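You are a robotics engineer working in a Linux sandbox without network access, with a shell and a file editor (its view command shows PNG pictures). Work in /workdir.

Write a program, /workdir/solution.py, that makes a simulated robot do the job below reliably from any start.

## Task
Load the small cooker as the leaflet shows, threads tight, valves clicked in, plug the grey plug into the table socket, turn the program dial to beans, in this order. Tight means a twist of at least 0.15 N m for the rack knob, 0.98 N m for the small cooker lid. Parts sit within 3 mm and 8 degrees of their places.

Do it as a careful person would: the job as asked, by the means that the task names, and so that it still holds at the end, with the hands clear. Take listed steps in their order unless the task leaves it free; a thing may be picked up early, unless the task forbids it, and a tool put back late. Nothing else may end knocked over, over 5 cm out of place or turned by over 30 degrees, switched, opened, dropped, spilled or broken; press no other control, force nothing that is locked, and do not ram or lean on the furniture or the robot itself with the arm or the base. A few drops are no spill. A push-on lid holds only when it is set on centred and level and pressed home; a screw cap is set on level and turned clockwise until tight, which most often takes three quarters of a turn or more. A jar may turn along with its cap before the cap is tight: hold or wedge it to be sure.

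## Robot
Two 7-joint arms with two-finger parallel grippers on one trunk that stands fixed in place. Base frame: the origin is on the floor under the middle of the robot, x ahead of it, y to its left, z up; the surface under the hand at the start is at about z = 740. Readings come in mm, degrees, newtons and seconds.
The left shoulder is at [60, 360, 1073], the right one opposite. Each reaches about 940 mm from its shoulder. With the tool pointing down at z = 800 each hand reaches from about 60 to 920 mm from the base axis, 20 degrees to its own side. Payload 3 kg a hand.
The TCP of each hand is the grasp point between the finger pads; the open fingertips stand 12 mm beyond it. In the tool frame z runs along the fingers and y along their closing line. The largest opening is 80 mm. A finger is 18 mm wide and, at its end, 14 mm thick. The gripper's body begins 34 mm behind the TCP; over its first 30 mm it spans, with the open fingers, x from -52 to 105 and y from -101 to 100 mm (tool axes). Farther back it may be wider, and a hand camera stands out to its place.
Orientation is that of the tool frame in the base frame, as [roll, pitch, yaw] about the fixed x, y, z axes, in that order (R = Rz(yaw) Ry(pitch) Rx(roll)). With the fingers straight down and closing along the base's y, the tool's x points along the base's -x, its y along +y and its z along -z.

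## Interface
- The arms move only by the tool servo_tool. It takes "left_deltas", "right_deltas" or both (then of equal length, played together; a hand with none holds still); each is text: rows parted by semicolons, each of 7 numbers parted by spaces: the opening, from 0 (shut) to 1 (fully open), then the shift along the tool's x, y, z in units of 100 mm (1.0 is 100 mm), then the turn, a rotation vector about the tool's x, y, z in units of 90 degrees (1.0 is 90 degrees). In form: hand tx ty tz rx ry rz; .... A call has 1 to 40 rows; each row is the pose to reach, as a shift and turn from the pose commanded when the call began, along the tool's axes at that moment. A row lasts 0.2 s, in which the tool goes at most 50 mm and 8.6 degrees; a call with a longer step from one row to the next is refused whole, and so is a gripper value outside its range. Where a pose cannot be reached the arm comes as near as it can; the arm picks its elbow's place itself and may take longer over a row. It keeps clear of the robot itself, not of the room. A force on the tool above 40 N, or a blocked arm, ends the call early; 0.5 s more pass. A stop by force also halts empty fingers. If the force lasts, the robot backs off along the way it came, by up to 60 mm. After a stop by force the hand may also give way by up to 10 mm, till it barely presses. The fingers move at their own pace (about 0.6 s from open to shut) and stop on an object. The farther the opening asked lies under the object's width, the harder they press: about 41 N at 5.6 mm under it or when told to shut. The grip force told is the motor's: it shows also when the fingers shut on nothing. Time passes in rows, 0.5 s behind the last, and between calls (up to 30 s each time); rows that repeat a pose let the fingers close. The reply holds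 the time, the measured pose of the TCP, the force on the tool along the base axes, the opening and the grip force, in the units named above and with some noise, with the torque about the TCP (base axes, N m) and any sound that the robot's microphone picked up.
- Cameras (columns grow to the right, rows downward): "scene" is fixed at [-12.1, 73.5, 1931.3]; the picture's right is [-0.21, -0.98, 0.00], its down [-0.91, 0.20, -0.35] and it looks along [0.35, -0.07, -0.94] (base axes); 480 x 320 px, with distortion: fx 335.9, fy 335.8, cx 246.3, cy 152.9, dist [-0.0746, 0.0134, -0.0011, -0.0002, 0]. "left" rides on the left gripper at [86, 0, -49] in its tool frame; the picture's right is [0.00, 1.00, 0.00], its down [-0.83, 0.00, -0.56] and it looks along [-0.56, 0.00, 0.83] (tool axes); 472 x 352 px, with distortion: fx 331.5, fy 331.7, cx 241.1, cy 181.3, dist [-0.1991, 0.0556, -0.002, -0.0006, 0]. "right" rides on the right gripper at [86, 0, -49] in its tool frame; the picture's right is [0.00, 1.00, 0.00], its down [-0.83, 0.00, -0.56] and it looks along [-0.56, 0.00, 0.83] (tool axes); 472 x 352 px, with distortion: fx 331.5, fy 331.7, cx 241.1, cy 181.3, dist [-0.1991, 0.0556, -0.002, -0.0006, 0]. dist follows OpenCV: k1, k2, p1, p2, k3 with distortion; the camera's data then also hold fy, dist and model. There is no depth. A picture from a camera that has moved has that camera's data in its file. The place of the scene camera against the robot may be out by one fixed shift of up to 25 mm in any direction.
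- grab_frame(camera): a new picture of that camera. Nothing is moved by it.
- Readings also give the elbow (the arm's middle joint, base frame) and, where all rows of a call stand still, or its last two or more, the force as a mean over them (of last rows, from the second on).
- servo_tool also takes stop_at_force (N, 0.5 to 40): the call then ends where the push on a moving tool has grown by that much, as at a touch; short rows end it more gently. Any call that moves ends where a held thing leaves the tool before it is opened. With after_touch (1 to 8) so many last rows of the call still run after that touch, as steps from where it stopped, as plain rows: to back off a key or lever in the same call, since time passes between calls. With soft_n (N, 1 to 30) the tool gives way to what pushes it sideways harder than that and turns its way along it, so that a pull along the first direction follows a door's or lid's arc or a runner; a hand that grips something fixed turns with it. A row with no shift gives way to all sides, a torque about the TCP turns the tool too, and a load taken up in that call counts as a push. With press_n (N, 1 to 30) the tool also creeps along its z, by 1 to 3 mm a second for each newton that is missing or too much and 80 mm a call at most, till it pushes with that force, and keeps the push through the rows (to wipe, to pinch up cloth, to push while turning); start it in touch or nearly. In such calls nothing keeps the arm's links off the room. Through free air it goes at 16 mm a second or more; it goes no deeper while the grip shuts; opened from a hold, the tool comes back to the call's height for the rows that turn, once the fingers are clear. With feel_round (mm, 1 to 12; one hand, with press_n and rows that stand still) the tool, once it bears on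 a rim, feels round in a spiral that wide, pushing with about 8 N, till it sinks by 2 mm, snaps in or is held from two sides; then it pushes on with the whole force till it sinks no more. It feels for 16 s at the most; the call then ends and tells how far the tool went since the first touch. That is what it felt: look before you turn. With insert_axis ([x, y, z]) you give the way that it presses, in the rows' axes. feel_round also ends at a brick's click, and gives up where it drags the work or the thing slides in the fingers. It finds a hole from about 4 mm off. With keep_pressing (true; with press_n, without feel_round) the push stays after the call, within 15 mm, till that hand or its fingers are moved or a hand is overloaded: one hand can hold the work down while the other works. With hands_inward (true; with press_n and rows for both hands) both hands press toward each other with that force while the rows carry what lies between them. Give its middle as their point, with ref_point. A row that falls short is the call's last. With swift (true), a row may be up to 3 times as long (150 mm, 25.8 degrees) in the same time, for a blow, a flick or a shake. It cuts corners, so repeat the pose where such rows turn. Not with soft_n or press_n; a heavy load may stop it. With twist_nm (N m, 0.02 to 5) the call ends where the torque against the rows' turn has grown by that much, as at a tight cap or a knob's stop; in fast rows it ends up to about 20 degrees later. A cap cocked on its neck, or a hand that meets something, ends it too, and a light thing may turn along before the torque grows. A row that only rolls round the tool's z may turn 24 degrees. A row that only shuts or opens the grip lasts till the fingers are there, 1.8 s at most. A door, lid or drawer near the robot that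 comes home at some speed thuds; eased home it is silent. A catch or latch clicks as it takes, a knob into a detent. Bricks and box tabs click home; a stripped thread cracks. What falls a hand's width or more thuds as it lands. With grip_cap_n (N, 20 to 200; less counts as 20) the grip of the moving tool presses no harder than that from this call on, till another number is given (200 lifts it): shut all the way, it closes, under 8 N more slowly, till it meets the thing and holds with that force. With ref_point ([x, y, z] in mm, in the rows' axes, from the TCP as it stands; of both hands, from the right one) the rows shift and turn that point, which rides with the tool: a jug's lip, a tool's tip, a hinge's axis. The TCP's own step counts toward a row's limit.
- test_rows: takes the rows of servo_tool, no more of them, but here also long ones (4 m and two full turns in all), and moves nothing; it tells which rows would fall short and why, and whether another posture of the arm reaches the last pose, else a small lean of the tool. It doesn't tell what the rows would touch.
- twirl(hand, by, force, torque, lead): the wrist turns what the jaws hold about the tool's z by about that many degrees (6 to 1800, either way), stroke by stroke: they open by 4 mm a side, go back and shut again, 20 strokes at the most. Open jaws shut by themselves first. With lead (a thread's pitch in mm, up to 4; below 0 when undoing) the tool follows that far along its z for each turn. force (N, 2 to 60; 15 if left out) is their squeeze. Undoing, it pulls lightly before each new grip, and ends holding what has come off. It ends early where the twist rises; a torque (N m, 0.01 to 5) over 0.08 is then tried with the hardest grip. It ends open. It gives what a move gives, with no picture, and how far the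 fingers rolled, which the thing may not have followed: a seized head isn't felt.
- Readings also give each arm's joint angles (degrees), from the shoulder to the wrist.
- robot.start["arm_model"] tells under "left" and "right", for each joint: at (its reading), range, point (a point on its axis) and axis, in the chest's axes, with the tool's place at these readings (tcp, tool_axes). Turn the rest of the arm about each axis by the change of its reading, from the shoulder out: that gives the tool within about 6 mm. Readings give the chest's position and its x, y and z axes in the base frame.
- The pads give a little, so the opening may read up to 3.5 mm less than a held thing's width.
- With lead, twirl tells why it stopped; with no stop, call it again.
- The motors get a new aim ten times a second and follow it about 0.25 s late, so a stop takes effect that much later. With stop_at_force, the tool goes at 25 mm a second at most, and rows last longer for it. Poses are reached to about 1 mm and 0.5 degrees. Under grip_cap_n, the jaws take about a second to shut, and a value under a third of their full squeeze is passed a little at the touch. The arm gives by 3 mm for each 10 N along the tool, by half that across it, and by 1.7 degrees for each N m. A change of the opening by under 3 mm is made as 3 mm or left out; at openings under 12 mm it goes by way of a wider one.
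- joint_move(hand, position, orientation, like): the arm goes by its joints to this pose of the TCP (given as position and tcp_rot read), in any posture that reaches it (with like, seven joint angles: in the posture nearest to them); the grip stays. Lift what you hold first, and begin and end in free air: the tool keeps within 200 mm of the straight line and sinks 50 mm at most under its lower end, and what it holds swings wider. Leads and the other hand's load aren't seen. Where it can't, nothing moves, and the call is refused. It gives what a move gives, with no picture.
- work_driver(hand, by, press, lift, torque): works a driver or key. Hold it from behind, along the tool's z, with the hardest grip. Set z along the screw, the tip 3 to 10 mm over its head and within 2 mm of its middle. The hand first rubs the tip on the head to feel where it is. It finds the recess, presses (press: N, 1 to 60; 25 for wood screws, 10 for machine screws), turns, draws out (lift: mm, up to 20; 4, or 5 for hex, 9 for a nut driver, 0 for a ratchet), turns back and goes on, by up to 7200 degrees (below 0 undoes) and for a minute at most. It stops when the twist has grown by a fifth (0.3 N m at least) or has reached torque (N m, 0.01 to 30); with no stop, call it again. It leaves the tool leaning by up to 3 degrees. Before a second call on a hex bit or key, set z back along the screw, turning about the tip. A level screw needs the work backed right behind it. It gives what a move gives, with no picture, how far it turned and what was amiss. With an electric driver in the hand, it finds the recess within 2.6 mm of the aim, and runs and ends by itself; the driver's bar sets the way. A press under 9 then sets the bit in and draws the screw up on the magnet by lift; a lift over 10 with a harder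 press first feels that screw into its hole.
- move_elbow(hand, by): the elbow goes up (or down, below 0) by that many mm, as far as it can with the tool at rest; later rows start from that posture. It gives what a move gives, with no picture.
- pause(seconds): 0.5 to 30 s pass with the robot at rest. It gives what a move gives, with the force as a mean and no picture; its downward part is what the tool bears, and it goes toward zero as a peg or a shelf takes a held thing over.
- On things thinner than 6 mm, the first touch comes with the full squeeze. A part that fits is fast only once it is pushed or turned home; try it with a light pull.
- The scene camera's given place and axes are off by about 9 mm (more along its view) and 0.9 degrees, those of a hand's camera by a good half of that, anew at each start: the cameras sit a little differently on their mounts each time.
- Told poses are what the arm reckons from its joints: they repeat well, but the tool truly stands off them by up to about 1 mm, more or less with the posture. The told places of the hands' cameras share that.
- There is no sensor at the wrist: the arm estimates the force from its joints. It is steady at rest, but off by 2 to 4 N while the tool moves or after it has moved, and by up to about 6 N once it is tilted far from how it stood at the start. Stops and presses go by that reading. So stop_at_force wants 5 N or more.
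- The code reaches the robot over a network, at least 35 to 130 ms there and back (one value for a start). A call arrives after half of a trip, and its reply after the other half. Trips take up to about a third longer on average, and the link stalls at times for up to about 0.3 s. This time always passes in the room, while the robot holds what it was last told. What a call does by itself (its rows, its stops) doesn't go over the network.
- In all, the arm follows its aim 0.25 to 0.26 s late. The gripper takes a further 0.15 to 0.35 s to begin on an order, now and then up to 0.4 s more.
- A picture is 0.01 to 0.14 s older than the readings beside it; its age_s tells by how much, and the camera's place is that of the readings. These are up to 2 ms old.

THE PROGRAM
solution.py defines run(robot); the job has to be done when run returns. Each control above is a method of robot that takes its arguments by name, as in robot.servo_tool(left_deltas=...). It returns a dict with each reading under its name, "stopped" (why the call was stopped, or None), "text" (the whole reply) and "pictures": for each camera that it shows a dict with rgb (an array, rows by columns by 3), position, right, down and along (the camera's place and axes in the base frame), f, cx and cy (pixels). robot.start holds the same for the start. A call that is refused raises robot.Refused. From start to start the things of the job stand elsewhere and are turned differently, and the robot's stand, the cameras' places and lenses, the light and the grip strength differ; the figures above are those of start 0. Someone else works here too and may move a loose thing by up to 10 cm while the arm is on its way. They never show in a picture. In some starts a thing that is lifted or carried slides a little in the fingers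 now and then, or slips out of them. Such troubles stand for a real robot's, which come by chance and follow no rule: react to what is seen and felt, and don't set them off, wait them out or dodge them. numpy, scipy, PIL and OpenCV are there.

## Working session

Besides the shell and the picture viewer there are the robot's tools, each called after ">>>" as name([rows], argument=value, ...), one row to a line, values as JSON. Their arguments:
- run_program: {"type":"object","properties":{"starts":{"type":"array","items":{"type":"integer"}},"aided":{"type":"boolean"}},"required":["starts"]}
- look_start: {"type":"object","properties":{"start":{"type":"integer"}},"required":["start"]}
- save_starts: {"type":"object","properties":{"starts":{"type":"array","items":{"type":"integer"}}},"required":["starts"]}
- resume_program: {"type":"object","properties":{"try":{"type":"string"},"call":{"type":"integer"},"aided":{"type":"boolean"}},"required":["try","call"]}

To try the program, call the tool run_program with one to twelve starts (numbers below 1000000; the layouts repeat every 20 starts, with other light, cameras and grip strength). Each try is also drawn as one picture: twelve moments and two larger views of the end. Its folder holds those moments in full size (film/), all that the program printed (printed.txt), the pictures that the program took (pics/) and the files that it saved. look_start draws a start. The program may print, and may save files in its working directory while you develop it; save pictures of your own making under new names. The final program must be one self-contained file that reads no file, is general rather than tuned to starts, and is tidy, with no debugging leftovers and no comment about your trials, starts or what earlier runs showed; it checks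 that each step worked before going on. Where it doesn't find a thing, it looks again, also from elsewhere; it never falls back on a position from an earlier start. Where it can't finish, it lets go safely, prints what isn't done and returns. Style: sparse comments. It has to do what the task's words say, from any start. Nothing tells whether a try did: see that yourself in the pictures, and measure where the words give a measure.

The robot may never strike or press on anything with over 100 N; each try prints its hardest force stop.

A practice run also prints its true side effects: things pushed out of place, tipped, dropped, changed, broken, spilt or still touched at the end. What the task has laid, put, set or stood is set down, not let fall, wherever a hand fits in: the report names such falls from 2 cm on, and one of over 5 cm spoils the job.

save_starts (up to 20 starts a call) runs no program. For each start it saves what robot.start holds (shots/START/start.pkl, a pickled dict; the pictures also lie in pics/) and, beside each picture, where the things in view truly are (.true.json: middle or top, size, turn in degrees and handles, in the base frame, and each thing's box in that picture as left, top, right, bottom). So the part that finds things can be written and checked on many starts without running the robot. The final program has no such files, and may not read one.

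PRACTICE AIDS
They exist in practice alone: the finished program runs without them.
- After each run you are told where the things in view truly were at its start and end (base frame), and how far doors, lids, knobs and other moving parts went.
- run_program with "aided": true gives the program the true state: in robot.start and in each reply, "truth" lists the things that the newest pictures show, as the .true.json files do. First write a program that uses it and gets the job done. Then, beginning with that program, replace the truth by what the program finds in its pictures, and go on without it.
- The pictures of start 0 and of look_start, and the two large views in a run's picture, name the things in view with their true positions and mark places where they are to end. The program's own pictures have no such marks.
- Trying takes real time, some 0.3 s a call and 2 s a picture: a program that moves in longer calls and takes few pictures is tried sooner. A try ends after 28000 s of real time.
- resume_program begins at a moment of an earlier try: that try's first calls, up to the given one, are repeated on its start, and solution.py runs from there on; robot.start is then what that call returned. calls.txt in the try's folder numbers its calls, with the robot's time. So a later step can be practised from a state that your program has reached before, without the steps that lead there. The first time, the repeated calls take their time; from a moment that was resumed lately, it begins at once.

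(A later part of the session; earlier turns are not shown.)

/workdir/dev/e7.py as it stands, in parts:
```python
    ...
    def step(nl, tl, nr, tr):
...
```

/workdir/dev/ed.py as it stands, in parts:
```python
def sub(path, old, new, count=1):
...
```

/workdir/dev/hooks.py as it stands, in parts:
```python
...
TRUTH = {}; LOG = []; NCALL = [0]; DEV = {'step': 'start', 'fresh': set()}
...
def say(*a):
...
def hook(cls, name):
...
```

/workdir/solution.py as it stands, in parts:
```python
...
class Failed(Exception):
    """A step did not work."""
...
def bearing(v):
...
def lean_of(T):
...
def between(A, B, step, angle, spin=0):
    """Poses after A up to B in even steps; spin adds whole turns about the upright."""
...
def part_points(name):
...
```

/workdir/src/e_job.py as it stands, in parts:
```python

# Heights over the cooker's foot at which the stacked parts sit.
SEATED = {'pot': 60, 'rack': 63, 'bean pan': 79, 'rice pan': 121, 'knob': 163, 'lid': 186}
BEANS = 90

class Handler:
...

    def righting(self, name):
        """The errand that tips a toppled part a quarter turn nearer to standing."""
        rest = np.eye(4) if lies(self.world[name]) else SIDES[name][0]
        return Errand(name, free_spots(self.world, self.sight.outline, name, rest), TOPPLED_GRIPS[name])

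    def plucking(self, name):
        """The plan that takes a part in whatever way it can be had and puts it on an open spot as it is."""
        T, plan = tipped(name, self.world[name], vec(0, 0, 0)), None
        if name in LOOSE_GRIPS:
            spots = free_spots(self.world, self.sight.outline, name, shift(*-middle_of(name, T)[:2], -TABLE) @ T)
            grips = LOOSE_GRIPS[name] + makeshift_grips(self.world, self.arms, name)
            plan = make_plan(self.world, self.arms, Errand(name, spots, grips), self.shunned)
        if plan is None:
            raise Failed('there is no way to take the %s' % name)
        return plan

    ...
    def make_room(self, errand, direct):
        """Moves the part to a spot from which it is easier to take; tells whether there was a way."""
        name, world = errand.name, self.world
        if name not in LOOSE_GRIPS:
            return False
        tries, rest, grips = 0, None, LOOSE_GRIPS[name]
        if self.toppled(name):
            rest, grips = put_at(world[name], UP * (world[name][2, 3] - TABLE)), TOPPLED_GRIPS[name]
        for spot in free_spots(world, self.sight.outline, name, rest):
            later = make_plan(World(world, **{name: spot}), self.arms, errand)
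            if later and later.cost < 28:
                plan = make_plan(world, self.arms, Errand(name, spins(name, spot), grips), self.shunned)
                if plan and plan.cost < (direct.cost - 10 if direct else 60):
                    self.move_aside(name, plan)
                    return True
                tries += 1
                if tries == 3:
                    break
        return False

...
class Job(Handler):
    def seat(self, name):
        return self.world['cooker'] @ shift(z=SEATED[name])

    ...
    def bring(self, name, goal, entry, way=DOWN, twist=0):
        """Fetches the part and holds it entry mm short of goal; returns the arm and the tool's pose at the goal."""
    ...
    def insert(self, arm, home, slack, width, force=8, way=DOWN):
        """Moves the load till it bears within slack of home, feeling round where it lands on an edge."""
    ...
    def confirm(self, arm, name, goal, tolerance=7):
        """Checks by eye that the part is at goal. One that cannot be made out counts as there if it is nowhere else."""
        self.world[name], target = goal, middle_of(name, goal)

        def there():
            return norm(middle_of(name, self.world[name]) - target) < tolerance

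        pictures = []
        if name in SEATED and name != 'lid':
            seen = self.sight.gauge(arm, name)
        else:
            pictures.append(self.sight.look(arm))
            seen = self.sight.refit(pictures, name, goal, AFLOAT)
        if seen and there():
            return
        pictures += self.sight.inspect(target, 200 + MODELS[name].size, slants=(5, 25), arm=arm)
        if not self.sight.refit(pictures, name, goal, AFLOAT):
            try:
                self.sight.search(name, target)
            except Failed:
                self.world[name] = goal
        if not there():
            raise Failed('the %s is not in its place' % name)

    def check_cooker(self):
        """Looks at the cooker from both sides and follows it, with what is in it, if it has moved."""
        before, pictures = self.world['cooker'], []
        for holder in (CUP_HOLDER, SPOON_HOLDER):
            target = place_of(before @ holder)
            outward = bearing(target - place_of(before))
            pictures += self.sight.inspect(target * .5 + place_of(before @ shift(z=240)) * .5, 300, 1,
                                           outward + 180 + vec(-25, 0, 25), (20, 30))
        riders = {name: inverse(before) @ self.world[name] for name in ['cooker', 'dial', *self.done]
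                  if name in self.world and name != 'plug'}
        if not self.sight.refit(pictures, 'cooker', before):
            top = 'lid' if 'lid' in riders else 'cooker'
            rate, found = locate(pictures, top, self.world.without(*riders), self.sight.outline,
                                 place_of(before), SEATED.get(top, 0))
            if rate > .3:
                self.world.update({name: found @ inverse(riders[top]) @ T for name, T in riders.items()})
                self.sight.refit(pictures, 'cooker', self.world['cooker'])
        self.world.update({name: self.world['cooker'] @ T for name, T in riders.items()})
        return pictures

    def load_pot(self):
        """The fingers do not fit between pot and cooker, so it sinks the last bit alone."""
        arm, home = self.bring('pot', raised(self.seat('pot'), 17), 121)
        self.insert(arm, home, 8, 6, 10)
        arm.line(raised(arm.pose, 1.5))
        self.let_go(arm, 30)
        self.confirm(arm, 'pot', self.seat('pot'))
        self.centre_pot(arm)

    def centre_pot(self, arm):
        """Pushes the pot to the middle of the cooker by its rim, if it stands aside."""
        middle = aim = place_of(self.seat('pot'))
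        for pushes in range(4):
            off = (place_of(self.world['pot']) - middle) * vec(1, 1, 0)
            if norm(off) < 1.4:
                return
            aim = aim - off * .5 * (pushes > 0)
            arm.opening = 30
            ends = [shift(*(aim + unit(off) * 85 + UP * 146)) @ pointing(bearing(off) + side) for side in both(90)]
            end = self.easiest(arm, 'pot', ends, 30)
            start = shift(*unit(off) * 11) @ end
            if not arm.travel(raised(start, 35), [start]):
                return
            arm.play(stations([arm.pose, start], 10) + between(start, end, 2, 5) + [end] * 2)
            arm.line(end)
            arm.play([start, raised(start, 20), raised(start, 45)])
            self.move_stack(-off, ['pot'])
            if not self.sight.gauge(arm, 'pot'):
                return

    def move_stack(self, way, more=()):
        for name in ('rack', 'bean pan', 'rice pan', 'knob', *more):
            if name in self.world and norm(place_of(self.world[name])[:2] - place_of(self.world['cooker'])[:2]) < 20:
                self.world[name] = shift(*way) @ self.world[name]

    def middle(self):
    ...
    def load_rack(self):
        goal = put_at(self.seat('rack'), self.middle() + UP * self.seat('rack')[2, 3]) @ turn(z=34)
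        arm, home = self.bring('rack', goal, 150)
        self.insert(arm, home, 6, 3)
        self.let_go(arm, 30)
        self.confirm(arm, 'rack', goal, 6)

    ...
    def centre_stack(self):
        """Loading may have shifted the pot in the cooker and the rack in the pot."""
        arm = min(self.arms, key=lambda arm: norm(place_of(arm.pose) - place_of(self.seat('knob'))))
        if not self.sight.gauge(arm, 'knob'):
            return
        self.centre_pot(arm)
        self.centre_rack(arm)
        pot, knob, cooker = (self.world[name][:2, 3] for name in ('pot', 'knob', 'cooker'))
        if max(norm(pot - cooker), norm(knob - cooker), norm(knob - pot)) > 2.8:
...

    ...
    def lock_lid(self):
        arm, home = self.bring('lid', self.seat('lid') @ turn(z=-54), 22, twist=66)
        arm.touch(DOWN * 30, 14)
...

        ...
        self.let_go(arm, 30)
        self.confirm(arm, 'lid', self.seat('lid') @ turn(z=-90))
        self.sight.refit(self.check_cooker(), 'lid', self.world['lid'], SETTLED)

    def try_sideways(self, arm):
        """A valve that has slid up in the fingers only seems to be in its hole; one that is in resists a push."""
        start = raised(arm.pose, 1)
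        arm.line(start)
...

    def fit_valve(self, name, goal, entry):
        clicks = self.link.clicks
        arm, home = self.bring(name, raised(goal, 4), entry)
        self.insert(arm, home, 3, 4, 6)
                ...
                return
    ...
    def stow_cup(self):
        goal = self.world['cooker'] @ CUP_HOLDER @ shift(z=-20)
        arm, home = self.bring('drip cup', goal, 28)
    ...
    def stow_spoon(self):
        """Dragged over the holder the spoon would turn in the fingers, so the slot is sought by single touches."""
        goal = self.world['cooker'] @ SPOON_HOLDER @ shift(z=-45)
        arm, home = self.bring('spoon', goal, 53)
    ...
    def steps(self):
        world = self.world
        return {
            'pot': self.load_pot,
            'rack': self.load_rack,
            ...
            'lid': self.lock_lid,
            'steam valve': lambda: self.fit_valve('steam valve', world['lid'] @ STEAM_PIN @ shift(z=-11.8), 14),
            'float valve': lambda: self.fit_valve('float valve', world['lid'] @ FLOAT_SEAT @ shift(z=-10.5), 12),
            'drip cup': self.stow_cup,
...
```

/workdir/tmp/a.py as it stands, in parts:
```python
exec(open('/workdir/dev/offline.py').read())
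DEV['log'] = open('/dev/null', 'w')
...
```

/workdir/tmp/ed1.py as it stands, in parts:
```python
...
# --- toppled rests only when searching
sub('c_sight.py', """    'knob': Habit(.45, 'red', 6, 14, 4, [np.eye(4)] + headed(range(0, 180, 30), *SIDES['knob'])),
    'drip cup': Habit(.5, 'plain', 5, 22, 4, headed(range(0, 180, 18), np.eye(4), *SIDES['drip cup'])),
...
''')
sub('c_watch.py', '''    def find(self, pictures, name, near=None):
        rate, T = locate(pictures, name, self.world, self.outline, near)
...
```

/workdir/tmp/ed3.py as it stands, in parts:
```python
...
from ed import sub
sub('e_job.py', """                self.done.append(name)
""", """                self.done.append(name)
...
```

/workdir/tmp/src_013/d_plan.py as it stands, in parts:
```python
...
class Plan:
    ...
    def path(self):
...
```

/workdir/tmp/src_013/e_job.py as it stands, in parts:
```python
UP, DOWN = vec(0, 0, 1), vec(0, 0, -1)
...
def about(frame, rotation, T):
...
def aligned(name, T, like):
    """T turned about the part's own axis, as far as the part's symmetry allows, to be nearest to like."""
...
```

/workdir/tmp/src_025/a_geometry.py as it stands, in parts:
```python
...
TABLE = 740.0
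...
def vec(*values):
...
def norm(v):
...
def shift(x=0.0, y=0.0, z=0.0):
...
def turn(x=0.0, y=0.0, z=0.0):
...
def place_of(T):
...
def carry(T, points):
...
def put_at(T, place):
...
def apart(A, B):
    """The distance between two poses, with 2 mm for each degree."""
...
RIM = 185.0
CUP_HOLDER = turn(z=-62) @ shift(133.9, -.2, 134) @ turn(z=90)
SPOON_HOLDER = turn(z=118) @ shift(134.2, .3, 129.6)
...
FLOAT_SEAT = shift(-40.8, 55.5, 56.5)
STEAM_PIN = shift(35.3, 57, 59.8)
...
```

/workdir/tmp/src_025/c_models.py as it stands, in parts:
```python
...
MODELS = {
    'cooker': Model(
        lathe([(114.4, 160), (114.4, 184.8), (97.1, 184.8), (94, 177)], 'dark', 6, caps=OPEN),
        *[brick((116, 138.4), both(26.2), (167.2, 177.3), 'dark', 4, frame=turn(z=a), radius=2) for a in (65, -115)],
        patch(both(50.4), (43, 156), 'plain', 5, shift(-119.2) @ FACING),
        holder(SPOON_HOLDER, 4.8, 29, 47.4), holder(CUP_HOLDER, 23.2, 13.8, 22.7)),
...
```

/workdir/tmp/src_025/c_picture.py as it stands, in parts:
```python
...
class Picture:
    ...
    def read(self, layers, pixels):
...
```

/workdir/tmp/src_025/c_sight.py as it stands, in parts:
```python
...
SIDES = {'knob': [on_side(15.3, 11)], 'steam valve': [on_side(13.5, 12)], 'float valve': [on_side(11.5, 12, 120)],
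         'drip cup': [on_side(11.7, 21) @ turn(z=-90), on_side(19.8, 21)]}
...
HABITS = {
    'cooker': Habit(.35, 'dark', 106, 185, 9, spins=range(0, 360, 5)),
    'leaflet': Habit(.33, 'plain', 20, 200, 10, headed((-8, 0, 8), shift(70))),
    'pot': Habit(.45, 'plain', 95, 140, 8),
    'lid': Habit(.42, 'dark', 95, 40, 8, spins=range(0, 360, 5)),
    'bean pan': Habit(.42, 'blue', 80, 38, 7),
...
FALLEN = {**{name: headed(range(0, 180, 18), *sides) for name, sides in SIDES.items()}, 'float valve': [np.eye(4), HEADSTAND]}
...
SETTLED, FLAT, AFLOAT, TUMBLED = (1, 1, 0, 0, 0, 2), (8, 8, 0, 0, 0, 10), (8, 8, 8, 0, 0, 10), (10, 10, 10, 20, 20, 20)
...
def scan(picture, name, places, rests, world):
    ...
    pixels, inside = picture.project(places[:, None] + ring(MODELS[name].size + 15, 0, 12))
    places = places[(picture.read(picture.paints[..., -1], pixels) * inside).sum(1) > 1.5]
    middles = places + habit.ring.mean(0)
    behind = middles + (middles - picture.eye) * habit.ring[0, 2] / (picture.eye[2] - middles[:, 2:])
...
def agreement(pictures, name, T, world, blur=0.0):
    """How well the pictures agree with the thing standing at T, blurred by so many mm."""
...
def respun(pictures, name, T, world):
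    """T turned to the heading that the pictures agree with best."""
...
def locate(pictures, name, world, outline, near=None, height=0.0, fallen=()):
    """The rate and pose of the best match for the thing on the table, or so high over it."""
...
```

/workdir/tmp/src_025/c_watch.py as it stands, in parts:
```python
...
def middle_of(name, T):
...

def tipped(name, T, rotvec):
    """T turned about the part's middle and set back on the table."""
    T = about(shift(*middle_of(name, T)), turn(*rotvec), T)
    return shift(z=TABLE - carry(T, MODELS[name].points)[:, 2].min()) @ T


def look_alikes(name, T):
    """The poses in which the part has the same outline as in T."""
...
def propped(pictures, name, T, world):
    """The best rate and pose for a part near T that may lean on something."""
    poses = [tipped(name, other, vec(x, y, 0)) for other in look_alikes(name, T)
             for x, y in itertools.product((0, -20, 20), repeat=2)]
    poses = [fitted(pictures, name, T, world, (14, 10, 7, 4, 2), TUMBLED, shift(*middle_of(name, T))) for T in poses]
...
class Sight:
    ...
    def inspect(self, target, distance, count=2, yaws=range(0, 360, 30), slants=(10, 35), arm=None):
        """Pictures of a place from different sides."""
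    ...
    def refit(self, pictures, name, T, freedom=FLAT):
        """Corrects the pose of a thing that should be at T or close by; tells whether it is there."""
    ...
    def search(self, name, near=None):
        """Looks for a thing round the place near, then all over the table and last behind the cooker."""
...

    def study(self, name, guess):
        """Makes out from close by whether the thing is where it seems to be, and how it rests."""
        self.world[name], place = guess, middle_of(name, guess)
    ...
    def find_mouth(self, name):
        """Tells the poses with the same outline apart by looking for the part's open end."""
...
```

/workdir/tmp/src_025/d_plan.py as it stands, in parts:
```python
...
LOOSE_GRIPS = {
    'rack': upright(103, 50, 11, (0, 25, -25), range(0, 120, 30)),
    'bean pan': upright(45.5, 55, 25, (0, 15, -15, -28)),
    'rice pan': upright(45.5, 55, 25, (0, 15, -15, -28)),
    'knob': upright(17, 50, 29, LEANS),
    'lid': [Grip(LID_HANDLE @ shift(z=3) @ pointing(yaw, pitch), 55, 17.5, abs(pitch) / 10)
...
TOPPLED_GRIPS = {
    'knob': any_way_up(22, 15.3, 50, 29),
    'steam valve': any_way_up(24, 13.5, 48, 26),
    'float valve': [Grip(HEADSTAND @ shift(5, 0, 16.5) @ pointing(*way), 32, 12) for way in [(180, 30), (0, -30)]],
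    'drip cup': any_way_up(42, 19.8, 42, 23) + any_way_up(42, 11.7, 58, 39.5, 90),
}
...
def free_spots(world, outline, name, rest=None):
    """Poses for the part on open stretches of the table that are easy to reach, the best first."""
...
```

```bash
cd /workdir; cp -r src tmp/src_025b; cat > /tmp/e1.py <<'EOF'
import sys; sys.path.insert(0, '/workdir/dev')
from ed import sub
sub('c_sight.py', """    places = places[(picture.read(picture.paints[..., -1], pixels) * inside).sum(1) > 1.5]
""", """    places = places[((picture.read(picture.paints[..., -1], pixels) * inside).sum(1) > 1.5) | (places[:, 2] > TABLE)]
""")
sub('c_watch.py', '''def tipped(name, T, rotvec):
    """T turned about the part's middle and set back on the table."""
    T = about(shift(*middle_of(name, T)), turn(*rotvec), T)
    return shift(z=TABLE - carry(T, MODELS[name].points)[:, 2].min()) @ T
''', '''def foot_of(name, T):
    """The place under the part's middle, as high as its lowest point."""
    return vec(*middle_of(name, T)[:2], carry(T, MODELS[name].points)[:, 2].min())


def tipped(name, T, rotvec):
    """T turned about the part's middle and set back on what it rested on."""
    other = turn(*rotvec) @ T
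    return shift(*foot_of(name, T) - foot_of(name, other)) @ other
''')
sub('c_watch.py', '''    def study(self, name, guess):
''', '''    def search_cooker(self, name, seat):
        """Looks for a part that fell onto the cooker, in its seat or on whatever is uppermost; tells whether it is there."""
        top, world = place_of(self.world['cooker'] @ shift(z=RIM)), self.world
        pictures = self.inspect((top + middle_of(name, seat)) / 2, 330, 3, slants=(5, 25))
        rated = [locate(pictures, name, world, self.outline, top, height, FALLEN.get(name, ()))
                 for height in ((232,) if 'lid' in world else (147, 175, 200))]
        guess = max(rated, key=lambda pair: pair[0])[1]
        rate = 0
        if guess is not None:
            world[name] = guess
            pictures += self.inspect(middle_of(name, guess), 190 + MODELS[name].size, slants=(10, 30))
            del world[name]
            rate, guess = propped(pictures, name, guess, world)
        if self.refit(pictures, name, respun(pictures, name, seat, world), AFLOAT) \\
                and agreement(pictures, name, world[name], world) > rate - .1:
            return True
        if rate > HABITS[name].sure:
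            world[name] = guess
            if name in SIDES and name != 'float valve':
                self.find_mouth(name)
        return name in world

    def study(self, name, guess):
''')
sub('c_watch.py', """    poses = [tipped(name, other, vec(x, y, 0)) for other in look_alikes(name, T)
""", """    poses = [tipped(name, other, vec(x, y, 0)) for other in (look_alikes(name, T) if name in SIDES else [T])
""")
sub('e_job.py', '''# Heights over the cooker's foot at which the stacked parts sit.
SEATED = {'pot': 60, 'rack': 63, 'bean pan': 79, 'rice pan': 121, 'knob': 163, 'lid': 186}
''', '''# Where the parts belong on the cooker or, for the valves, on the lid.
SEATS = {'pot': shift(z=60), 'rack': shift(z=63) @ turn(z=34), 'bean pan': shift(z=79), 'rice pan': shift(z=121),
         'knob': shift(z=163), 'lid': shift(z=186) @ turn(z=-90),
         'steam valve': STEAM_PIN @ shift(z=-11.8), 'float valve': FLOAT_SEAT @ shift(z=-10.5),
         'drip cup': CUP_HOLDER @ shift(z=-20), 'spoon': SPOON_HOLDER @ shift(z=-45)}
STACK = ('pot', 'rack', 'bean pan', 'rice pan', 'knob')
''')
sub('e_job.py', '''        T, plan = tipped(name, self.world[name], vec(0, 0, 0)), None
        if name in LOOSE_GRIPS:
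            spots = free_spots(self.world, self.sight.outline, name, shift(*-middle_of(name, T)[:2], -TABLE) @ T)
''', '''        plan = None
        if name in LOOSE_GRIPS:
            spots = free_spots(self.world, self.sight.outline, name, self.rest(name))
''')
sub('e_job.py', '''    def righting(self, name):
''', '''    def rest(self, name):
        """The pose in which the part rests, brought to the origin."""
        return shift(*-foot_of(name, self.world[name])) @ self.world[name]

    def righting(self, name):
''')
sub('e_job.py', "rest, grips = put_at(world[name], UP * (world[name][2, 3] - TABLE)), TOPPLED_GRIPS[name]", "rest, grips = self.rest(name), TOPPLED_GRIPS[name]")
sub('e_job.py', "return self.world['cooker'] @ shift(z=SEATED[name])", "return self.world['lid' if 'valve' in name else 'cooker'] @ SEATS[name]")
sub('e_job.py', "if name in SEATED and name != 'lid':", "if name in STACK:")
sub('e_job.py', "place_of(before), SEATED.get(top, 0))", "place_of(before), SEATS['lid'][2, 3] * (top == 'lid'))")
sub('e_job.py', """        for name in ('rack', 'bean pan', 'rice pan', 'knob', *more):""", """        for name in STACK[1:] + more:""")
sub('e_job.py', "self.move_stack(-off, ['pot'])", "self.move_stack(-off, ('pot',))")
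sub('e_job.py', "self.middle() + UP * self.seat('rack')[2, 3]) @ turn(z=34)", "self.middle() + UP * self.seat('rack')[2, 3])")
sub('e_job.py', "self.bring('lid', self.seat('lid') @ turn(z=-54), 22, twist=66)", "self.bring('lid', self.seat('lid') @ turn(z=36), 22, twist=66)")
sub('e_job.py', "self.confirm(arm, 'lid', self.seat('lid') @ turn(z=-90))", "self.confirm(arm, 'lid', self.seat('lid'))")
sub('e_job.py', """    def fit_valve(self, name, goal, entry):
        clicks = self.link.clicks
""", """    def fit_valve(self, name, entry):
        goal, clicks = self.seat(name), self.link.clicks
""")
sub('e_job.py', "goal = self.world['cooker'] @ CUP_HOLDER @ shift(z=-20)", "goal = self.seat('drip cup')")
sub('e_job.py', "goal = self.world['cooker'] @ SPOON_HOLDER @ shift(z=-45)", "goal = self.seat('spoon')")
sub('e_job.py', """        world = self.world
        return {
""", """        return {
""")
sub('e_job.py', "self.fit_valve('steam valve', world['lid'] @ STEAM_PIN @ shift(z=-11.8), 14)", "self.fit_valve('steam valve', 14)")
sub('e_job.py', "self.fit_valve('float valve', world['lid'] @ FLOAT_SEAT @ shift(z=-10.5), 12)", "self.fit_valve('float valve', 12)")
sub('e_job.py', '''    def load_pot(self):
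''', '''    def landed(self, name):
        """Looks on the cooker for a part that was lost over it; tells whether it fell into its place and may stay."""
        if name in self.world or name not in SEATS \\
                or norm((self.last_seen.get(name, 0) - place_of(self.world['cooker']))[:2]) > 170:
            return False
        seat = self.seat(name)
        if not self.sight.search_cooker(name, seat) or name not in STACK[:4] \\
                or apart(aligned(name, self.world[name], seat), seat) > 16:
            return False
        self.confirm(self.nearest_arm(), name, put_at(seat, vec(*self.world[name][:2, 3], seat[2, 3])))
        return True

    def nearest_arm(self):
        return min(self.arms, key=lambda arm: norm(place_of(arm.pose) - place_of(self.seat('knob'))))

    def load_pot(self):
''')
sub('e_job.py', """        arm = min(self.arms, key=lambda arm: norm(place_of(arm.pose) - place_of(self.seat('knob'))))
        if not""", """        arm = self.nearest_arm()
        if not""")
sub('e_job.py', """                    self.check_cooker()
                return step()
""", """                    self.check_cooker()
                    if self.landed(name):
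                        return
                return step()
""")
EOF
python /tmp/e1.py; grep -n "SEATED\|tipped(" src/*.py dev/hooks.py; cat dev/build.sh; cat dev/tr.py | head -20
```

```text
src/c_watch.py:30:def tipped(name, T, rotvec):
src/c_watch.py:39:        poses = [tipped(name, T, a * T[:3, 1]) for a in (0, 90, 180, 270)]
src/c_watch.py:41:    return [T, tipped(name, T, 180 * T[:3, int(abs(T[2, 1]) > .7)])]
src/c_watch.py:46:    poses = [tipped(name, other, vec(x, y, 0)) for other in (look_alikes(name, T) if name in SIDES else [T])
#!/bin/bash
cd /workdir; cat src/[a-z]_*.py "$@" > solution.py; python -m py_compile solution.py && wc -l solution.py
import sys,glob,pickle
names=sys.argv[2].split(',')
for f in sorted(glob.glob(f'/workdir/runs/{sys.argv[1]}/[0-9]*.pkl')):
    d=pickle.load(open(f,'rb')); out=[]
    for t in d['truth'] or []:
        if any(n in t['name'] for n in names): out.append('%s %s y%s t%s'%(t['name'].split()[-1] if 'pan' not in t['name'] else t['name'],[int(v) for v in t['centre']],t.get('yaw'),t.get('tilt')))
    if 'surve' not in f and out: print(f.split('/')[-1][:-4],' | '.join(out))
```

```bash
cd /workdir; cat > /tmp/e2.py <<'EOF'
import sys; sys.path.insert(0, '/workdir/dev')
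from ed import sub
sub('c_watch.py', "carry(T, MODELS[name].points)[:, 2].min())", "carry(T, part_points(name))[:, 2].min())")
sub('e_job.py', '''        """Looks on the cooker for a part that was lost over it; tells whether it fell into its place and may stay."""
        if name in self.world or name not in SEATS \\
                or norm((self.last_seen.get(name, 0) - place_of(self.world['cooker']))[:2]) > 170:
            return False
        seat = self.seat(name)
        if not self.sight.search_cooker(name, seat) or name not in STACK[:4] \\
                or apart(aligned(name, self.world[name], seat), seat) > 16:
            return False
        self.confirm(self.nearest_arm(), name, put_at(seat, vec(*self.world[name][:2, 3], seat[2, 3])))
        return True
''', '''        """Finds a lost part on the table or else on the cooker; tells whether it fell into its place and may stay."""
        seat = self.seat(name)
        try:
            self.sight.search(name, self.last_seen.get(name))
        except Failed:
            if not self.sight.search_cooker(name, seat):
                raise
        if name not in STACK[:4] or apart(aligned(name, self.world[name], seat), seat) > 16:
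            return False
        self.confirm(self.nearest_arm(), name, put_at(seat, vec(*self.world[name][:2, 3], seat[2, 3])))
        return True
''')
sub('e_job.py', "if self.landed(name):", "if name in SEATS and name not in self.world and self.landed(name):")
EOF
python /tmp/e2.py
cat > dev/inject2.py <<'EOF'
# dev only: lets parts fall near the end of their first carry, to exercise the recovery
INJ = {}
@hook(Job, 'bring')
def _(old, s, name, goal, *a, **k):
    if 'rng' not in INJ:
        INJ['rng'] = rng = np.random.default_rng(int(place_of(s.world['cooker']).sum() * 100))
        INJ['todo'] = {n: rng.choice([0, 0, 0, 10, 25, 50]) for n, p in zip(SEATS, CHANCE) if rng.random() < p}
        say('TODO', INJ['todo'])
    INJ['goal'] = goal
    return old(s, name, goal, *a, **k)
CHANCE = (.2, .25, .3, .3, .4, .5, .7, .7, .8, .8)
@hook(Arm, 'play')
def _(old, arm, poses, **options):
    name = arm.load
    if name in INJ.get('todo', ()) and arm.opening == 0 and not options:
        far = lambda T: norm((middle_of(name, T @ arm.in_hand) - middle_of(name, INJ['goal']))[:2])
        if far(poses[-1]) < 2:
            d = INJ['todo'].pop(name); end = poses
            if d:
                i = next(i for i, T in enumerate(poses) if far(T) < d)
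                end = poses[:i] + [next(T for T in between(([arm.pose] + poses)[i], poses[i], 2, 8) if far(T) < d)]
            old(arm, end); say('DROP', name, d, middle_of(name, arm.load_pose)); print('drop', name, d)
            arm.opening = arm.width + 12; old(arm, [arm.pose] * 3); arm.opening = 0; old(arm, [arm.pose] * 3)
            raise Failed('not dropped')
    return old(arm, poses, **options)
EOF
cat >> dev/hooks.py <<'EOF'
@hook(Sight, 'search_cooker')
def _(old, s, name, seat):
    r = old(s, name, seat); t = TRUTH.get(name, {})
    say('ONCOOKER', name, r, *(['mid', middle_of(name, s.world[name]), 'lean %.0f axis %.0f' % (lean_of(s.world[name]), bearing(s.world[name][:3, 2]))] if r else []), 'true', t.get('centre'), t.get('yaw'), t.get('tilt')); return r
EOF
dev/build.sh dev/hooks.py dev/inject2.py; python -m pyflakes solution.py | grep -v "redefinition" | head
```

```text
2310 solution.py
python3.13: No module named pyflakes
```

>>> run_program(starts=[0,1,2,3,4,5,6,7], aided=true)

```text
start 0: the program ran to its end; ended at 143 s after 83 calls; force stops 5, the hardest at 53 N; side effects: none; picture: runs/026_start0/film.png
truly, at the start (base frame, mm): small inner pot middle [577.0, 296.0, 810.0], turned -80.0 degrees; pan rack middle [324.0, 284.0, 796.0], turned -93.0 degrees; bean pan middle [578.0, 517.0, 761.0], turned -3.0 degrees; rice pan middle [304.0, 503.0, 761.0], turned -37.0 degrees; drip cup middle [307.0, 119.0, 761.0], turned -65.0 degrees; rice spoon middle [429.0, -496.0, 747.0], turned -98.0 degrees; rack knob middle [299.0, 43.0, 751.0], turned -166.0 degrees; small cooker lid middle [345.0, -289.0, 786.0], turned -54.0 degrees; steam valve middle [242.0, 111.0, 752.0], turned 151.0 degrees; grey plug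 middle [585.0, -394.0, 752.0], turned -90.0 degrees; table socket middle [692.0, -394.0, 787.0], turned -90.0 degrees; program dial middle [363.0, 26.0, 827.0], turned to 0.0 degrees (shut 0.0, open 210.0); leaflet middle [778.0, 26.0, 1033.0], turned -90.0 degrees; small cooker middle [488.0, 24.0, 832.0], turned -90.0 degrees; small cooker cord middle [577.0, -224.0, 748.0]
truly, at the end (base frame, mm): small inner pot middle [763.0, 395.0, 810.0], turned -80.0 degrees; pan rack middle [324.0, 284.0, 796.0], turned -93.0 degrees; bean pan middle [578.0, 517.0, 761.0], turned -3.0 degrees; rice pan middle [304.0, 503.0, 761.0], turned -37.0 degrees; drip cup middle [307.0, 119.0, 761.0], turned -65.0 degrees; rice spoon middle [429.0, -496.0, 747.0], turned -98.0 degrees; rack knob middle [299.0, 43.0, 751.0], turned -166.0 degrees; small cooker lid middle [345.0, -289.0, 786.0], turned -54.0 degrees; steam valve middle [242.0, 111.0, 752.0], turned 151.0 degrees; grey plug middle [585.0, -394.0, 752.0], turned -90.0 degrees; table socket middle [692.0, -394.0, 787.0], turned -90.0 degrees; program dial middle [363.0, 26.0, 827.0], turned to 0.0 degrees (shut 0.0, open 210.0); leaflet middle [792.0, 27.0, 1033.0], turned -95.0 degrees
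truly, parts that move: program dial turns from 0 (shut) to 210 (open) degrees: 0 at the start, 0 to 0 on the way, 0 at the end
drop pot 0
retry pot the pot slipped in the hand
retry pot the left hand was stopped on its way (stopped in row 12 (left hand): the force on the tool passed its limit at 40 N (the readings are from after the stop); the commanded pose is now the measured one)
retry pot the left hand was stopped on its way (stopped in row 4 (left hand): the force on the tool passed its limit at 53 N (the readings are from after the stop); the commanded pose is now the measured one)
retry pot the left hand was stopped on its way (stopped in row 4 (left hand): the force on the tool passed its limit at 40 N (the readings are from after the stop); the commanded pose is now the measured one)
retry pot the left hand was stopped on its way (stopped in row 4 (left hand): the force on the tool passed its limit at 40 N (the readings are from after the stop); the commanded pose is now the measured one)
Stopped, as the left hand was stopped on its way (stopped in row 4 (left hand): the force on the tool passed its limit at 40 N (the readings are from after the stop); the commanded pose is now the measured one). Not done: pot, rack, bean pan, rice pan, knob, centring, lid, steam valve, float valve, drip cup, spoon, plug, dial.
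retry pot the left hand was stopped on its way (stopped in row 4 (left hand): the force on the tool passed its limit at 43 N (the readings are from after the stop); the commanded pose is now the measured one)
While clearing the hands: the left hand was stopped on its way (stopped in row 4 (left hand): the force on the tool passed its limit at 43 N (the readings are from after the stop); the commanded pose is now the measured one)

start 1: the program ran to its end; ended at 1898 s after 1146 calls; force stops 2, the hardest at 40 N; side effects: none; picture: runs/026_start1/film.png
truly, at the start (base frame, mm): small inner pot middle [620.0, 240.0, 810.0], turned -93.0 degrees; pan rack middle [376.0, 206.0, 796.0], turned -96.0 degrees; bean pan middle [642.0, 493.0, 761.0], turned 139.0 degrees; rice pan middle [372.0, 478.0, 761.0], turned 114.0 degrees; drip cup middle [351.0, 31.0, 761.0], turned -80.0 degrees; rice spoon middle [470.0, -537.0, 747.0], turned -58.0 degrees; rack knob middle [278.0, 325.0, 751.0], turned 29.0 degrees; small cooker lid middle [401.0, -304.0, 786.0], turned -1.0 degrees; steam valve middle [383.0, -38.0, 752.0], turned -153.0 degrees; grey plug middle [635.0, -444.0, 752.0], turned -90.0 degrees; table socket middle [742.0, -444.0, 787.0], turned -90.0 degrees; program dial middle [413.0, -24.0, 827.0], turned to 0.0 degrees (shut 0.0, open 210.0); small cooker middle [538.0, -26.0, 832.0], turned -90.0 degrees; small cooker cord middle [627.0, -274.0, 748.0]; leaflet middle [828.0, -24.0, 1033.0], turned -90.0 degrees; pin block middle [320.0, -59.0, 748.0], turned -90.0 degrees
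truly, at the end (base frame, mm): drip cup middle [760.0, -196.0, 752.0], turned -108.0 degrees; rice spoon middle [470.0, -537.0, 747.0], turned -58.0 degrees; small cooker lid middle [547.0, -36.0, 972.0], turned -98.0 degrees; steam valve middle [597.0, -79.0, 986.0], turned 165.0 degrees; float valve middle [608.0, -4.0, 984.0], turned -20.0 degrees; grey plug middle [634.0, -445.0, 752.0], turned -77.0 degrees; table socket middle [742.0, -444.0, 787.0], turned -90.0 degrees; program dial middle [421.0, -15.0, 827.0], turned to 0.0 degrees (shut 0.0, open 210.0); small cooker middle [544.0, -37.0, 832.0], turned -99.0 degrees; leaflet middle [828.0, -24.0, 1033.0], turned -90.0 degrees; pin block middle [320.0, -53.0, 748.0], turned -87.0 degrees; small cooker cord middle [616.0, -299.0, 748.0]
truly, parts that move: program dial turns from 0 (shut) to 210 (open) degrees: 0 at the start, 0 to 0 on the way, 0 at the end
drop bean pan 25
retry bean pan the bean pan slipped in the hand
retry bean pan the bean pan was not found
drop knob 0
retry knob the knob slipped in the hand
retry knob the knob was not found
drop lid 0
retry lid the lid slipped in the hand
retry lid the lid was not found
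drop drip cup 0
retry drip cup the drip cup slipped in the hand
retry drip cup the drip cup was not found
retry drip cup the right hand was stopped on its way (stopped in row 9 (right hand): the force on the tool passed its limit at 40 N (the readings are from after the stop); the commanded pose is now the measured one)
retry drip cup the drip cup was not found
retry drip cup the drip cup was not found
retry drip cup the drip cup was not found
Stopped, as the drip cup was not found. Not done: drip cup, spoon, plug, dial.

start 2: the program ran to its end; ended at 848 s after 439 calls; force stops 0; side effects: none; picture: runs/026_start2/film.png
truly, at the start (base frame, mm): small inner pot middle [680.0, 189.0, 810.0], turned -93.0 degrees; pan rack middle [451.0, 198.0, 796.0], turned -180.0 degrees; bean pan middle [759.0, 440.0, 761.0], turned -57.0 degrees; rice pan middle [403.0, 422.0, 761.0], turned -149.0 degrees; drip cup middle [421.0, 45.0, 761.0], turned 62.0 degrees; rice spoon middle [562.0, -590.0, 747.0], turned -96.0 degrees; rack knob middle [320.0, 111.0, 751.0], turned 96.0 degrees; small cooker lid middle [432.0, -405.0, 786.0], turned -95.0 degrees; steam valve middle [325.0, -224.0, 752.0], turned -107.0 degrees; grey plug middle [685.0, -494.0, 752.0], turned -90.0 degrees; table socket middle [792.0, -494.0, 787.0], turned -90.0 degrees; program dial middle [463.0, -74.0, 827.0], turned to 0.0 degrees (shut 0.0, open 210.0); small cooker cord middle [677.0, -324.0, 748.0]; small cooker middle [588.0, -76.0, 832.0], turned -90.0 degrees; leaflet middle [878.0, -74.0, 1033.0], turned -90.0 degrees
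truly, at the end (base frame, mm): drip cup middle [421.0, 45.0, 761.0], turned 62.0 degrees; rice spoon middle [562.0, -590.0, 747.0], turned -96.0 degrees; small cooker lid middle [590.0, -74.0, 972.0], turned -90.0 degrees; steam valve middle [600.0, -126.0, 984.0], turned -92.0 degrees; float valve middle [413.0, -250.0, 747.0], turned 145.0 degrees; grey plug middle [685.0, -494.0, 752.0], turned -90.0 degrees; table socket middle [792.0, -494.0, 787.0], turned -90.0 degrees; program dial middle [463.0, -74.0, 827.0], turned to 0.0 degrees (shut 0.0, open 210.0); small cooker middle [588.0, -76.0, 832.0], turned -90.0 degrees; leaflet middle [878.0, -74.0, 1033.0], turned -90.0 degrees; thumb nut middle [375.0, 755.0, 749.0], turned 90.0 degrees; crank nut middle [450.0, 760.0, 751.0], turned 90.0 degrees; pin block middle [370.0, -109.0, 748.0], turned -90.0 degrees
truly, parts that move: program dial turns from 0 (shut) to 210 (open) degrees: 0 at the start, 0 to 0 on the way, 0 at the end
drop rack 0
retry rack the rack slipped in the hand
retry rack the rack was not found
drop steam valve 25
retry steam valve the steam valve slipped in the hand
retry steam valve the steam valve was not found
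retry steam valve there is no way to take the steam valve
retry steam valve there is no way to take the steam valve
retry steam valve there is no way to take the steam valve
retry steam valve there is no way to take the steam valve
Stopped, as there is no way to take the steam valve. Not done: steam valve, float valve, drip cup, spoon, plug, dial.

start 3: the program ran to its end; ended at 690 s after 485 calls; force stops 0; side effects: none; picture: runs/026_start3/film.png
truly, at the start (base frame, mm): small inner pot middle [569.0, 177.0, 810.0], turned -92.0 degrees; pan rack middle [345.0, 138.0, 796.0], turned 83.0 degrees; bean pan middle [644.0, 431.0, 761.0], turned 59.0 degrees; rice pan middle [339.0, 321.0, 761.0], turned 88.0 degrees; drip cup middle [332.0, -34.0, 761.0], turned 170.0 degrees; rice spoon middle [325.0, -646.0, 747.0], turned -96.0 degrees; rack knob middle [213.0, -151.0, 751.0], turned 106.0 degrees; small cooker lid middle [345.0, -439.0, 786.0], turned -54.0 degrees; steam valve middle [338.0, -178.0, 752.0], turned -167.0 degrees; grey plug middle [585.0, -544.0, 752.0], turned -90.0 degrees; table socket middle [692.0, -544.0, 787.0], turned -90.0 degrees; program dial middle [363.0, -124.0, 827.0], turned to 0.0 degrees (shut 0.0, open 210.0); small cooker cord middle [577.0, -374.0, 748.0]; small cooker middle [488.0, -126.0, 832.0], turned -90.0 degrees; leaflet middle [778.0, -124.0, 1033.0], turned -90.0 degrees; pin block middle [270.0, -159.0, 748.0], turned -90.0 degrees
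truly, at the end (base frame, mm): small inner pot middle [490.0, -123.0, 870.0], turned -89.0 degrees; pan rack middle [489.0, -123.0, 859.0], turned 35.0 degrees; bean pan middle [503.0, -79.0, 961.0], turned 63.0 degrees; rice pan middle [339.0, 321.0, 761.0], turned 88.0 degrees; drip cup middle [332.0, -34.0, 761.0], turned 170.0 degrees; rice spoon middle [325.0, -646.0, 747.0], turned -96.0 degrees; rack knob middle [213.0, -151.0, 751.0], turned 106.0 degrees; small cooker lid middle [345.0, -439.0, 786.0], turned -54.0 degrees; steam valve middle [338.0, -178.0, 752.0], turned -167.0 degrees; float valve middle [267.0, -98.0, 747.0], turned -123.0 degrees; grey plug middle [585.0, -544.0, 752.0], turned -90.0 degrees; table socket middle [692.0, -544.0, 787.0], turned -90.0 degrees; program dial middle [363.0, -124.0, 827.0], turned to 0.0 degrees (shut 0.0, open 210.0); small cooker middle [488.0, -126.0, 832.0], turned -90.0 degrees; leaflet middle [778.0, -124.0, 1033.0], turned -90.0 degrees; pin block middle [270.0, -159.0, 748.0], turned -90.0 degrees
truly, parts that move: program dial turns from 0 (shut) to 210 (open) degrees: 0 at the start, 0 to 0 on the way, 0 at the end
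drop bean pan 50
retry bean pan the bean pan slipped in the hand
retry bean pan the bean pan was not found
retry bean pan the bean pan was not found
retry bean pan the bean pan was not found
retry bean pan the bean pan was not found
Stopped, as the bean pan was not found. Not done: bean pan, rice pan, knob, centring, lid, steam valve, float valve, drip cup, spoon, plug, dial.

start 4: the program ran to its end; ended at 2124 s after 1185 calls; force stops 0; side effects: none; picture: runs/026_start4/film.png
truly, at the start (base frame, mm): small inner pot middle [611.0, 245.0, 810.0], turned -87.0 degrees; pan rack middle [331.0, 263.0, 796.0], turned 49.0 degrees; bean pan middle [562.0, 472.0, 761.0], turned -15.0 degrees; rice pan middle [353.0, 493.0, 761.0], turned 98.0 degrees; drip cup middle [329.0, -145.0, 761.0], turned 175.0 degrees; rice spoon middle [487.0, -541.0, 747.0], turned -65.0 degrees; rack knob middle [469.0, 238.0, 751.0], turned -168.0 degrees; small cooker lid middle [390.0, -314.0, 786.0], turned -176.0 degrees; steam valve middle [377.0, -13.0, 752.0], turned -16.0 degrees; grey plug middle [635.0, -444.0, 752.0], turned -90.0 degrees; table socket middle [742.0, -444.0, 787.0], turned -90.0 degrees; program dial middle [413.0, -24.0, 827.0], turned to 0.0 degrees (shut 0.0, open 210.0); small cooker middle [538.0, -26.0, 832.0], turned -90.0 degrees; small cooker cord middle [626.0, -274.0, 748.0]; leaflet middle [828.0, -24.0, 1033.0], turned -90.0 degrees; pin block middle [320.0, -59.0, 748.0], turned -90.0 degrees
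truly, at the end (base frame, mm): drip cup middle [604.0, -142.0, 876.0], turned 28.0 degrees; rice spoon middle [476.0, 80.0, 955.0], turned 27.0 degrees; small cooker lid middle [540.0, -24.0, 972.0], turned -90.0 degrees; steam valve middle [596.0, -60.0, 986.0], turned 121.0 degrees; float valve middle [596.0, 16.0, 984.0], turned 55.0 degrees; grey plug middle [635.0, -444.0, 752.0], turned -90.0 degrees; table socket middle [742.0, -444.0, 787.0], turned -90.0 degrees; program dial middle [413.0, -24.0, 827.0], turned to 0.0 degrees (shut 0.0, open 210.0); leaflet middle [828.0, -24.0, 1033.0], turned -90.0 degrees; small cooker middle [538.0, -26.0, 832.0], turned -90.0 degrees; small cooker cord middle [627.0, -274.0, 748.0]
truly, parts that move: program dial turns from 0 (shut) to 210 (open) degrees: 0 at the start, 0 to 0 on the way, 0 at the end
drop rice pan 0
retry rice pan the rice pan slipped in the hand
retry rice pan the rice pan was not found
drop lid 0
retry lid the lid slipped in the hand
retry lid the lid was not found
drop drip cup 50
retry drip cup the drip cup slipped in the hand
retry drip cup the drip cup does not go in
drop spoon 10
retry spoon the spoon slipped in the hand
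retry spoon the spoon was not found
retry spoon the spoon was not found
retry spoon the spoon was not found
retry spoon the spoon was not found
Stopped, as the spoon was not found. Not done: spoon, plug, dial.

start 5: the program ran to its end; ended at 811 s after 594 calls; force stops 0; side effects: none; picture: runs/026_start5/film.png
truly, at the start (base frame, mm): small inner pot middle [752.0, 249.0, 810.0], turned -88.0 degrees; pan rack middle [537.0, 251.0, 796.0], turned -6.0 degrees; bean pan middle [681.0, 486.0, 761.0], turned 138.0 degrees; rice pan middle [409.0, 499.0, 761.0], turned -52.0 degrees; drip cup middle [382.0, 110.0, 761.0], turned 23.0 degrees; rice spoon middle [569.0, -526.0, 747.0], turned -82.0 degrees; rack knob middle [459.0, 124.0, 751.0], turned 70.0 degrees; small cooker lid middle [492.0, -335.0, 786.0], turned -79.0 degrees; steam valve middle [474.0, 44.0, 752.0], turned -30.0 degrees; grey plug middle [735.0, -444.0, 752.0], turned -90.0 degrees; table socket middle [842.0, -444.0, 787.0], turned -90.0 degrees; program dial middle [513.0, -24.0, 827.0], turned to 0.0 degrees (shut 0.0, open 210.0); small cooker middle [638.0, -26.0, 832.0], turned -90.0 degrees; leaflet middle [928.0, -24.0, 1033.0], turned -90.0 degrees; small cooker cord middle [727.0, -274.0, 748.0]
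truly, at the end (base frame, mm): small inner pot middle [640.0, -26.0, 870.0], turned -87.0 degrees; pan rack middle [640.0, -22.0, 859.0], turned 33.0 degrees; bean pan middle [640.0, -36.0, 922.0], turned 143.0 degrees; rice pan middle [409.0, 499.0, 761.0], turned -52.0 degrees; drip cup middle [382.0, 110.0, 761.0], turned 23.0 degrees; rice spoon middle [569.0, -526.0, 747.0], turned -82.0 degrees; rack knob middle [459.0, 124.0, 751.0], turned 70.0 degrees; small cooker lid middle [492.0, -335.0, 786.0], turned -79.0 degrees; steam valve middle [474.0, 44.0, 752.0], turned -30.0 degrees; float valve middle [383.0, -121.0, 747.0], turned -112.0 degrees; grey plug middle [735.0, -444.0, 752.0], turned -90.0 degrees; table socket middle [842.0, -444.0, 787.0], turned -90.0 degrees; program dial middle [513.0, -24.0, 827.0], turned to 0.0 degrees (shut 0.0, open 210.0); small cooker middle [638.0, -26.0, 832.0], turned -90.0 degrees; leaflet middle [928.0, -24.0, 1033.0], turned -90.0 degrees; pin block middle [420.0, -59.0, 748.0], turned -90.0 degrees
truly, parts that move: program dial turns from 0 (shut) to 210 (open) degrees: 0 at the start, 0 to 0 on the way, 0 at the end
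drop rack 0
retry rack the rack slipped in the hand
retry rack the rack was not found
drop bean pan 25
retry bean pan the bean pan slipped in the hand
retry bean pan the bean pan was not found
retry bean pan the bean pan was not found
retry bean pan the bean pan was not found
retry bean pan the bean pan was not found
Stopped, as the bean pan was not found. Not done: bean pan, rice pan, knob, centring, lid, steam valve, float valve, drip cup, spoon, plug, dial.

start 6: the program ran to its end; ended at 310 s after 203 calls; force stops 4, the hardest at 41 N; side effects: none; picture: runs/026_start6/film.png
truly, at the start (base frame, mm): small inner pot middle [603.0, 246.0, 810.0], turned -90.0 degrees; pan rack middle [377.0, 213.0, 796.0], turned -4.0 degrees; bean pan middle [582.0, 457.0, 761.0], turned 175.0 degrees; rice pan middle [372.0, 460.0, 761.0], turned -108.0 degrees; drip cup middle [379.0, -167.0, 761.0], turned 123.0 degrees; rice spoon middle [476.0, -558.0, 747.0], turned -103.0 degrees; rack knob middle [360.0, 23.0, 751.0], turned 33.0 degrees; small cooker lid middle [391.0, -345.0, 786.0], turned 91.0 degrees; steam valve middle [299.0, 101.0, 752.0], turned 109.0 degrees; grey plug middle [635.0, -444.0, 752.0], turned -90.0 degrees; table socket middle [742.0, -444.0, 787.0], turned -90.0 degrees; program dial middle [413.0, -24.0, 827.0], turned to 0.0 degrees (shut 0.0, open 210.0); small cooker cord middle [627.0, -274.0, 748.0]; leaflet middle [828.0, -24.0, 1033.0], turned -90.0 degrees; small cooker middle [538.0, -26.0, 832.0], turned -90.0 degrees; pin block middle [320.0, -59.0, 748.0], turned -90.0 degrees
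truly, at the end (base frame, mm): small inner pot middle [439.0, -18.0, 973.0], turned 48.0 degrees; pan rack middle [377.0, 213.0, 796.0], turned -4.0 degrees; bean pan middle [582.0, 457.0, 761.0], turned 175.0 degrees; rice pan middle [372.0, 460.0, 761.0], turned -108.0 degrees; drip cup middle [379.0, -167.0, 761.0], turned 123.0 degrees; rice spoon middle [476.0, -558.0, 747.0], turned -103.0 degrees; rack knob middle [320.0, 25.0, 751.0], turned 3.0 degrees; small cooker lid middle [391.0, -345.0, 786.0], turned 91.0 degrees; steam valve middle [299.0, 101.0, 752.0], turned 109.0 degrees; float valve middle [281.0, -187.0, 747.0], turned 44.0 degrees; grey plug middle [700.0, -236.0, 752.0], turned -88.0 degrees; table socket middle [742.0, -444.0, 787.0], turned -90.0 degrees; leaflet middle [828.0, -24.0, 1033.0], turned -90.0 degrees
truly, parts that move: program dial turns from 0 (shut) to 210 (open) degrees: 0 at the start, 0 to 0 on the way, 0 at the end
drop pot 10
retry pot the pot slipped in the hand
retry pot the right hand was stopped on its way (stopped in row 12 (right hand): the force on the tool passed its limit at 40 N (the readings are from after the stop); the commanded pose is now the measured one)
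retry pot the right hand was stopped on its way (stopped in row 12 (right hand): the force on the tool passed its limit at 40 N (the readings are from after the stop); the commanded pose is now the measured one)
retry pot the right hand was stopped on its way (stopped in row 12 (right hand): the force on the tool passed its limit at 40 N (the readings are from after the stop); the commanded pose is now the measured one)
retry pot the right hand was stopped on its way (stopped in row 12 (right hand): the force on the tool passed its limit at 41 N (the readings are from after the stop); the commanded pose is now the measured one)
Stopped, as the right hand was stopped on its way (stopped in row 12 (right hand): the force on the tool passed its limit at 41 N (the readings are from after the stop); the commanded pose is now the measured one). Not done: pot, rack, bean pan, rice pan, knob, centring, lid, steam valve, float valve, drip cup, spoon, plug, dial.

start 7: the program ran to its end; ended at 1600 s after 965 calls; force stops 0; side effects: none; picture: runs/026_start7/film.png
truly, at the start (base frame, mm): small inner pot middle [698.0, 252.0, 810.0], turned -94.0 degrees; pan rack middle [493.0, 270.0, 796.0], turned -81.0 degrees; bean pan middle [625.0, 500.0, 761.0], turned -16.0 degrees; rice pan middle [427.0, 470.0, 761.0], turned -90.0 degrees; drip cup middle [428.0, -15.0, 761.0], turned 1.0 degrees; rice spoon middle [448.0, -548.0, 747.0], turned -79.0 degrees; rack knob middle [362.0, 114.0, 751.0], turned -123.0 degrees; small cooker lid middle [445.0, -339.0, 786.0], turned -54.0 degrees; steam valve middle [317.0, 35.0, 752.0], turned 22.0 degrees; grey plug middle [685.0, -444.0, 752.0], turned -90.0 degrees; table socket middle [792.0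, -444.0, 787.0], turned -90.0 degrees; program dial middle [463.0, -24.0, 827.0], turned to 0.0 degrees (shut 0.0, open 210.0); small cooker cord middle [677.0, -274.0, 748.0]; small cooker middle [588.0, -26.0, 832.0], turned -90.0 degrees; leaflet middle [878.0, -24.0, 1033.0], turned -90.0 degrees
truly, at the end (base frame, mm): drip cup middle [428.0, -15.0, 761.0], turned 1.0 degrees; rice spoon middle [448.0, -548.0, 747.0], turned -79.0 degrees; small cooker lid middle [590.0, -24.0, 972.0], turned -89.0 degrees; steam valve middle [647.0, -59.0, 986.0], turned 123.0 degrees; float valve middle [621.0, -4.0, 978.0], turned 125.0 degrees; grey plug middle [685.0, -444.0, 752.0], turned -90.0 degrees; table socket middle [792.0, -444.0, 787.0], turned -90.0 degrees; program dial middle [463.0, -24.0, 827.0], turned to 0.0 degrees (shut 0.0, open 210.0); leaflet middle [878.0, -24.0, 1033.0], turned -90.0 degrees; small cooker middle [588.0, -26.0, 832.0], turned -90.0 degrees
truly, parts that move: program dial turns from 0 (shut) to 210 (open) degrees: 0 at the start, 0 to 0 on the way, 0 at the end
drop rice pan 0
retry rice pan the rice pan slipped in the hand
retry rice pan the rice pan was not found
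drop lid 0
retry lid the lid slipped in the hand
retry lid the lid was not found
drop steam valve 0
retry steam valve the steam valve slipped in the hand
drop float valve 0
retry float valve the float valve slipped in the hand
retry float valve the float valve was not found
retry float valve the float valve was not found
retry float valve the float valve was not found
retry float valve the float valve was not found
Stopped, as the float valve was not found. Not done: float valve, drip cup, spoon, plug, dial.
```

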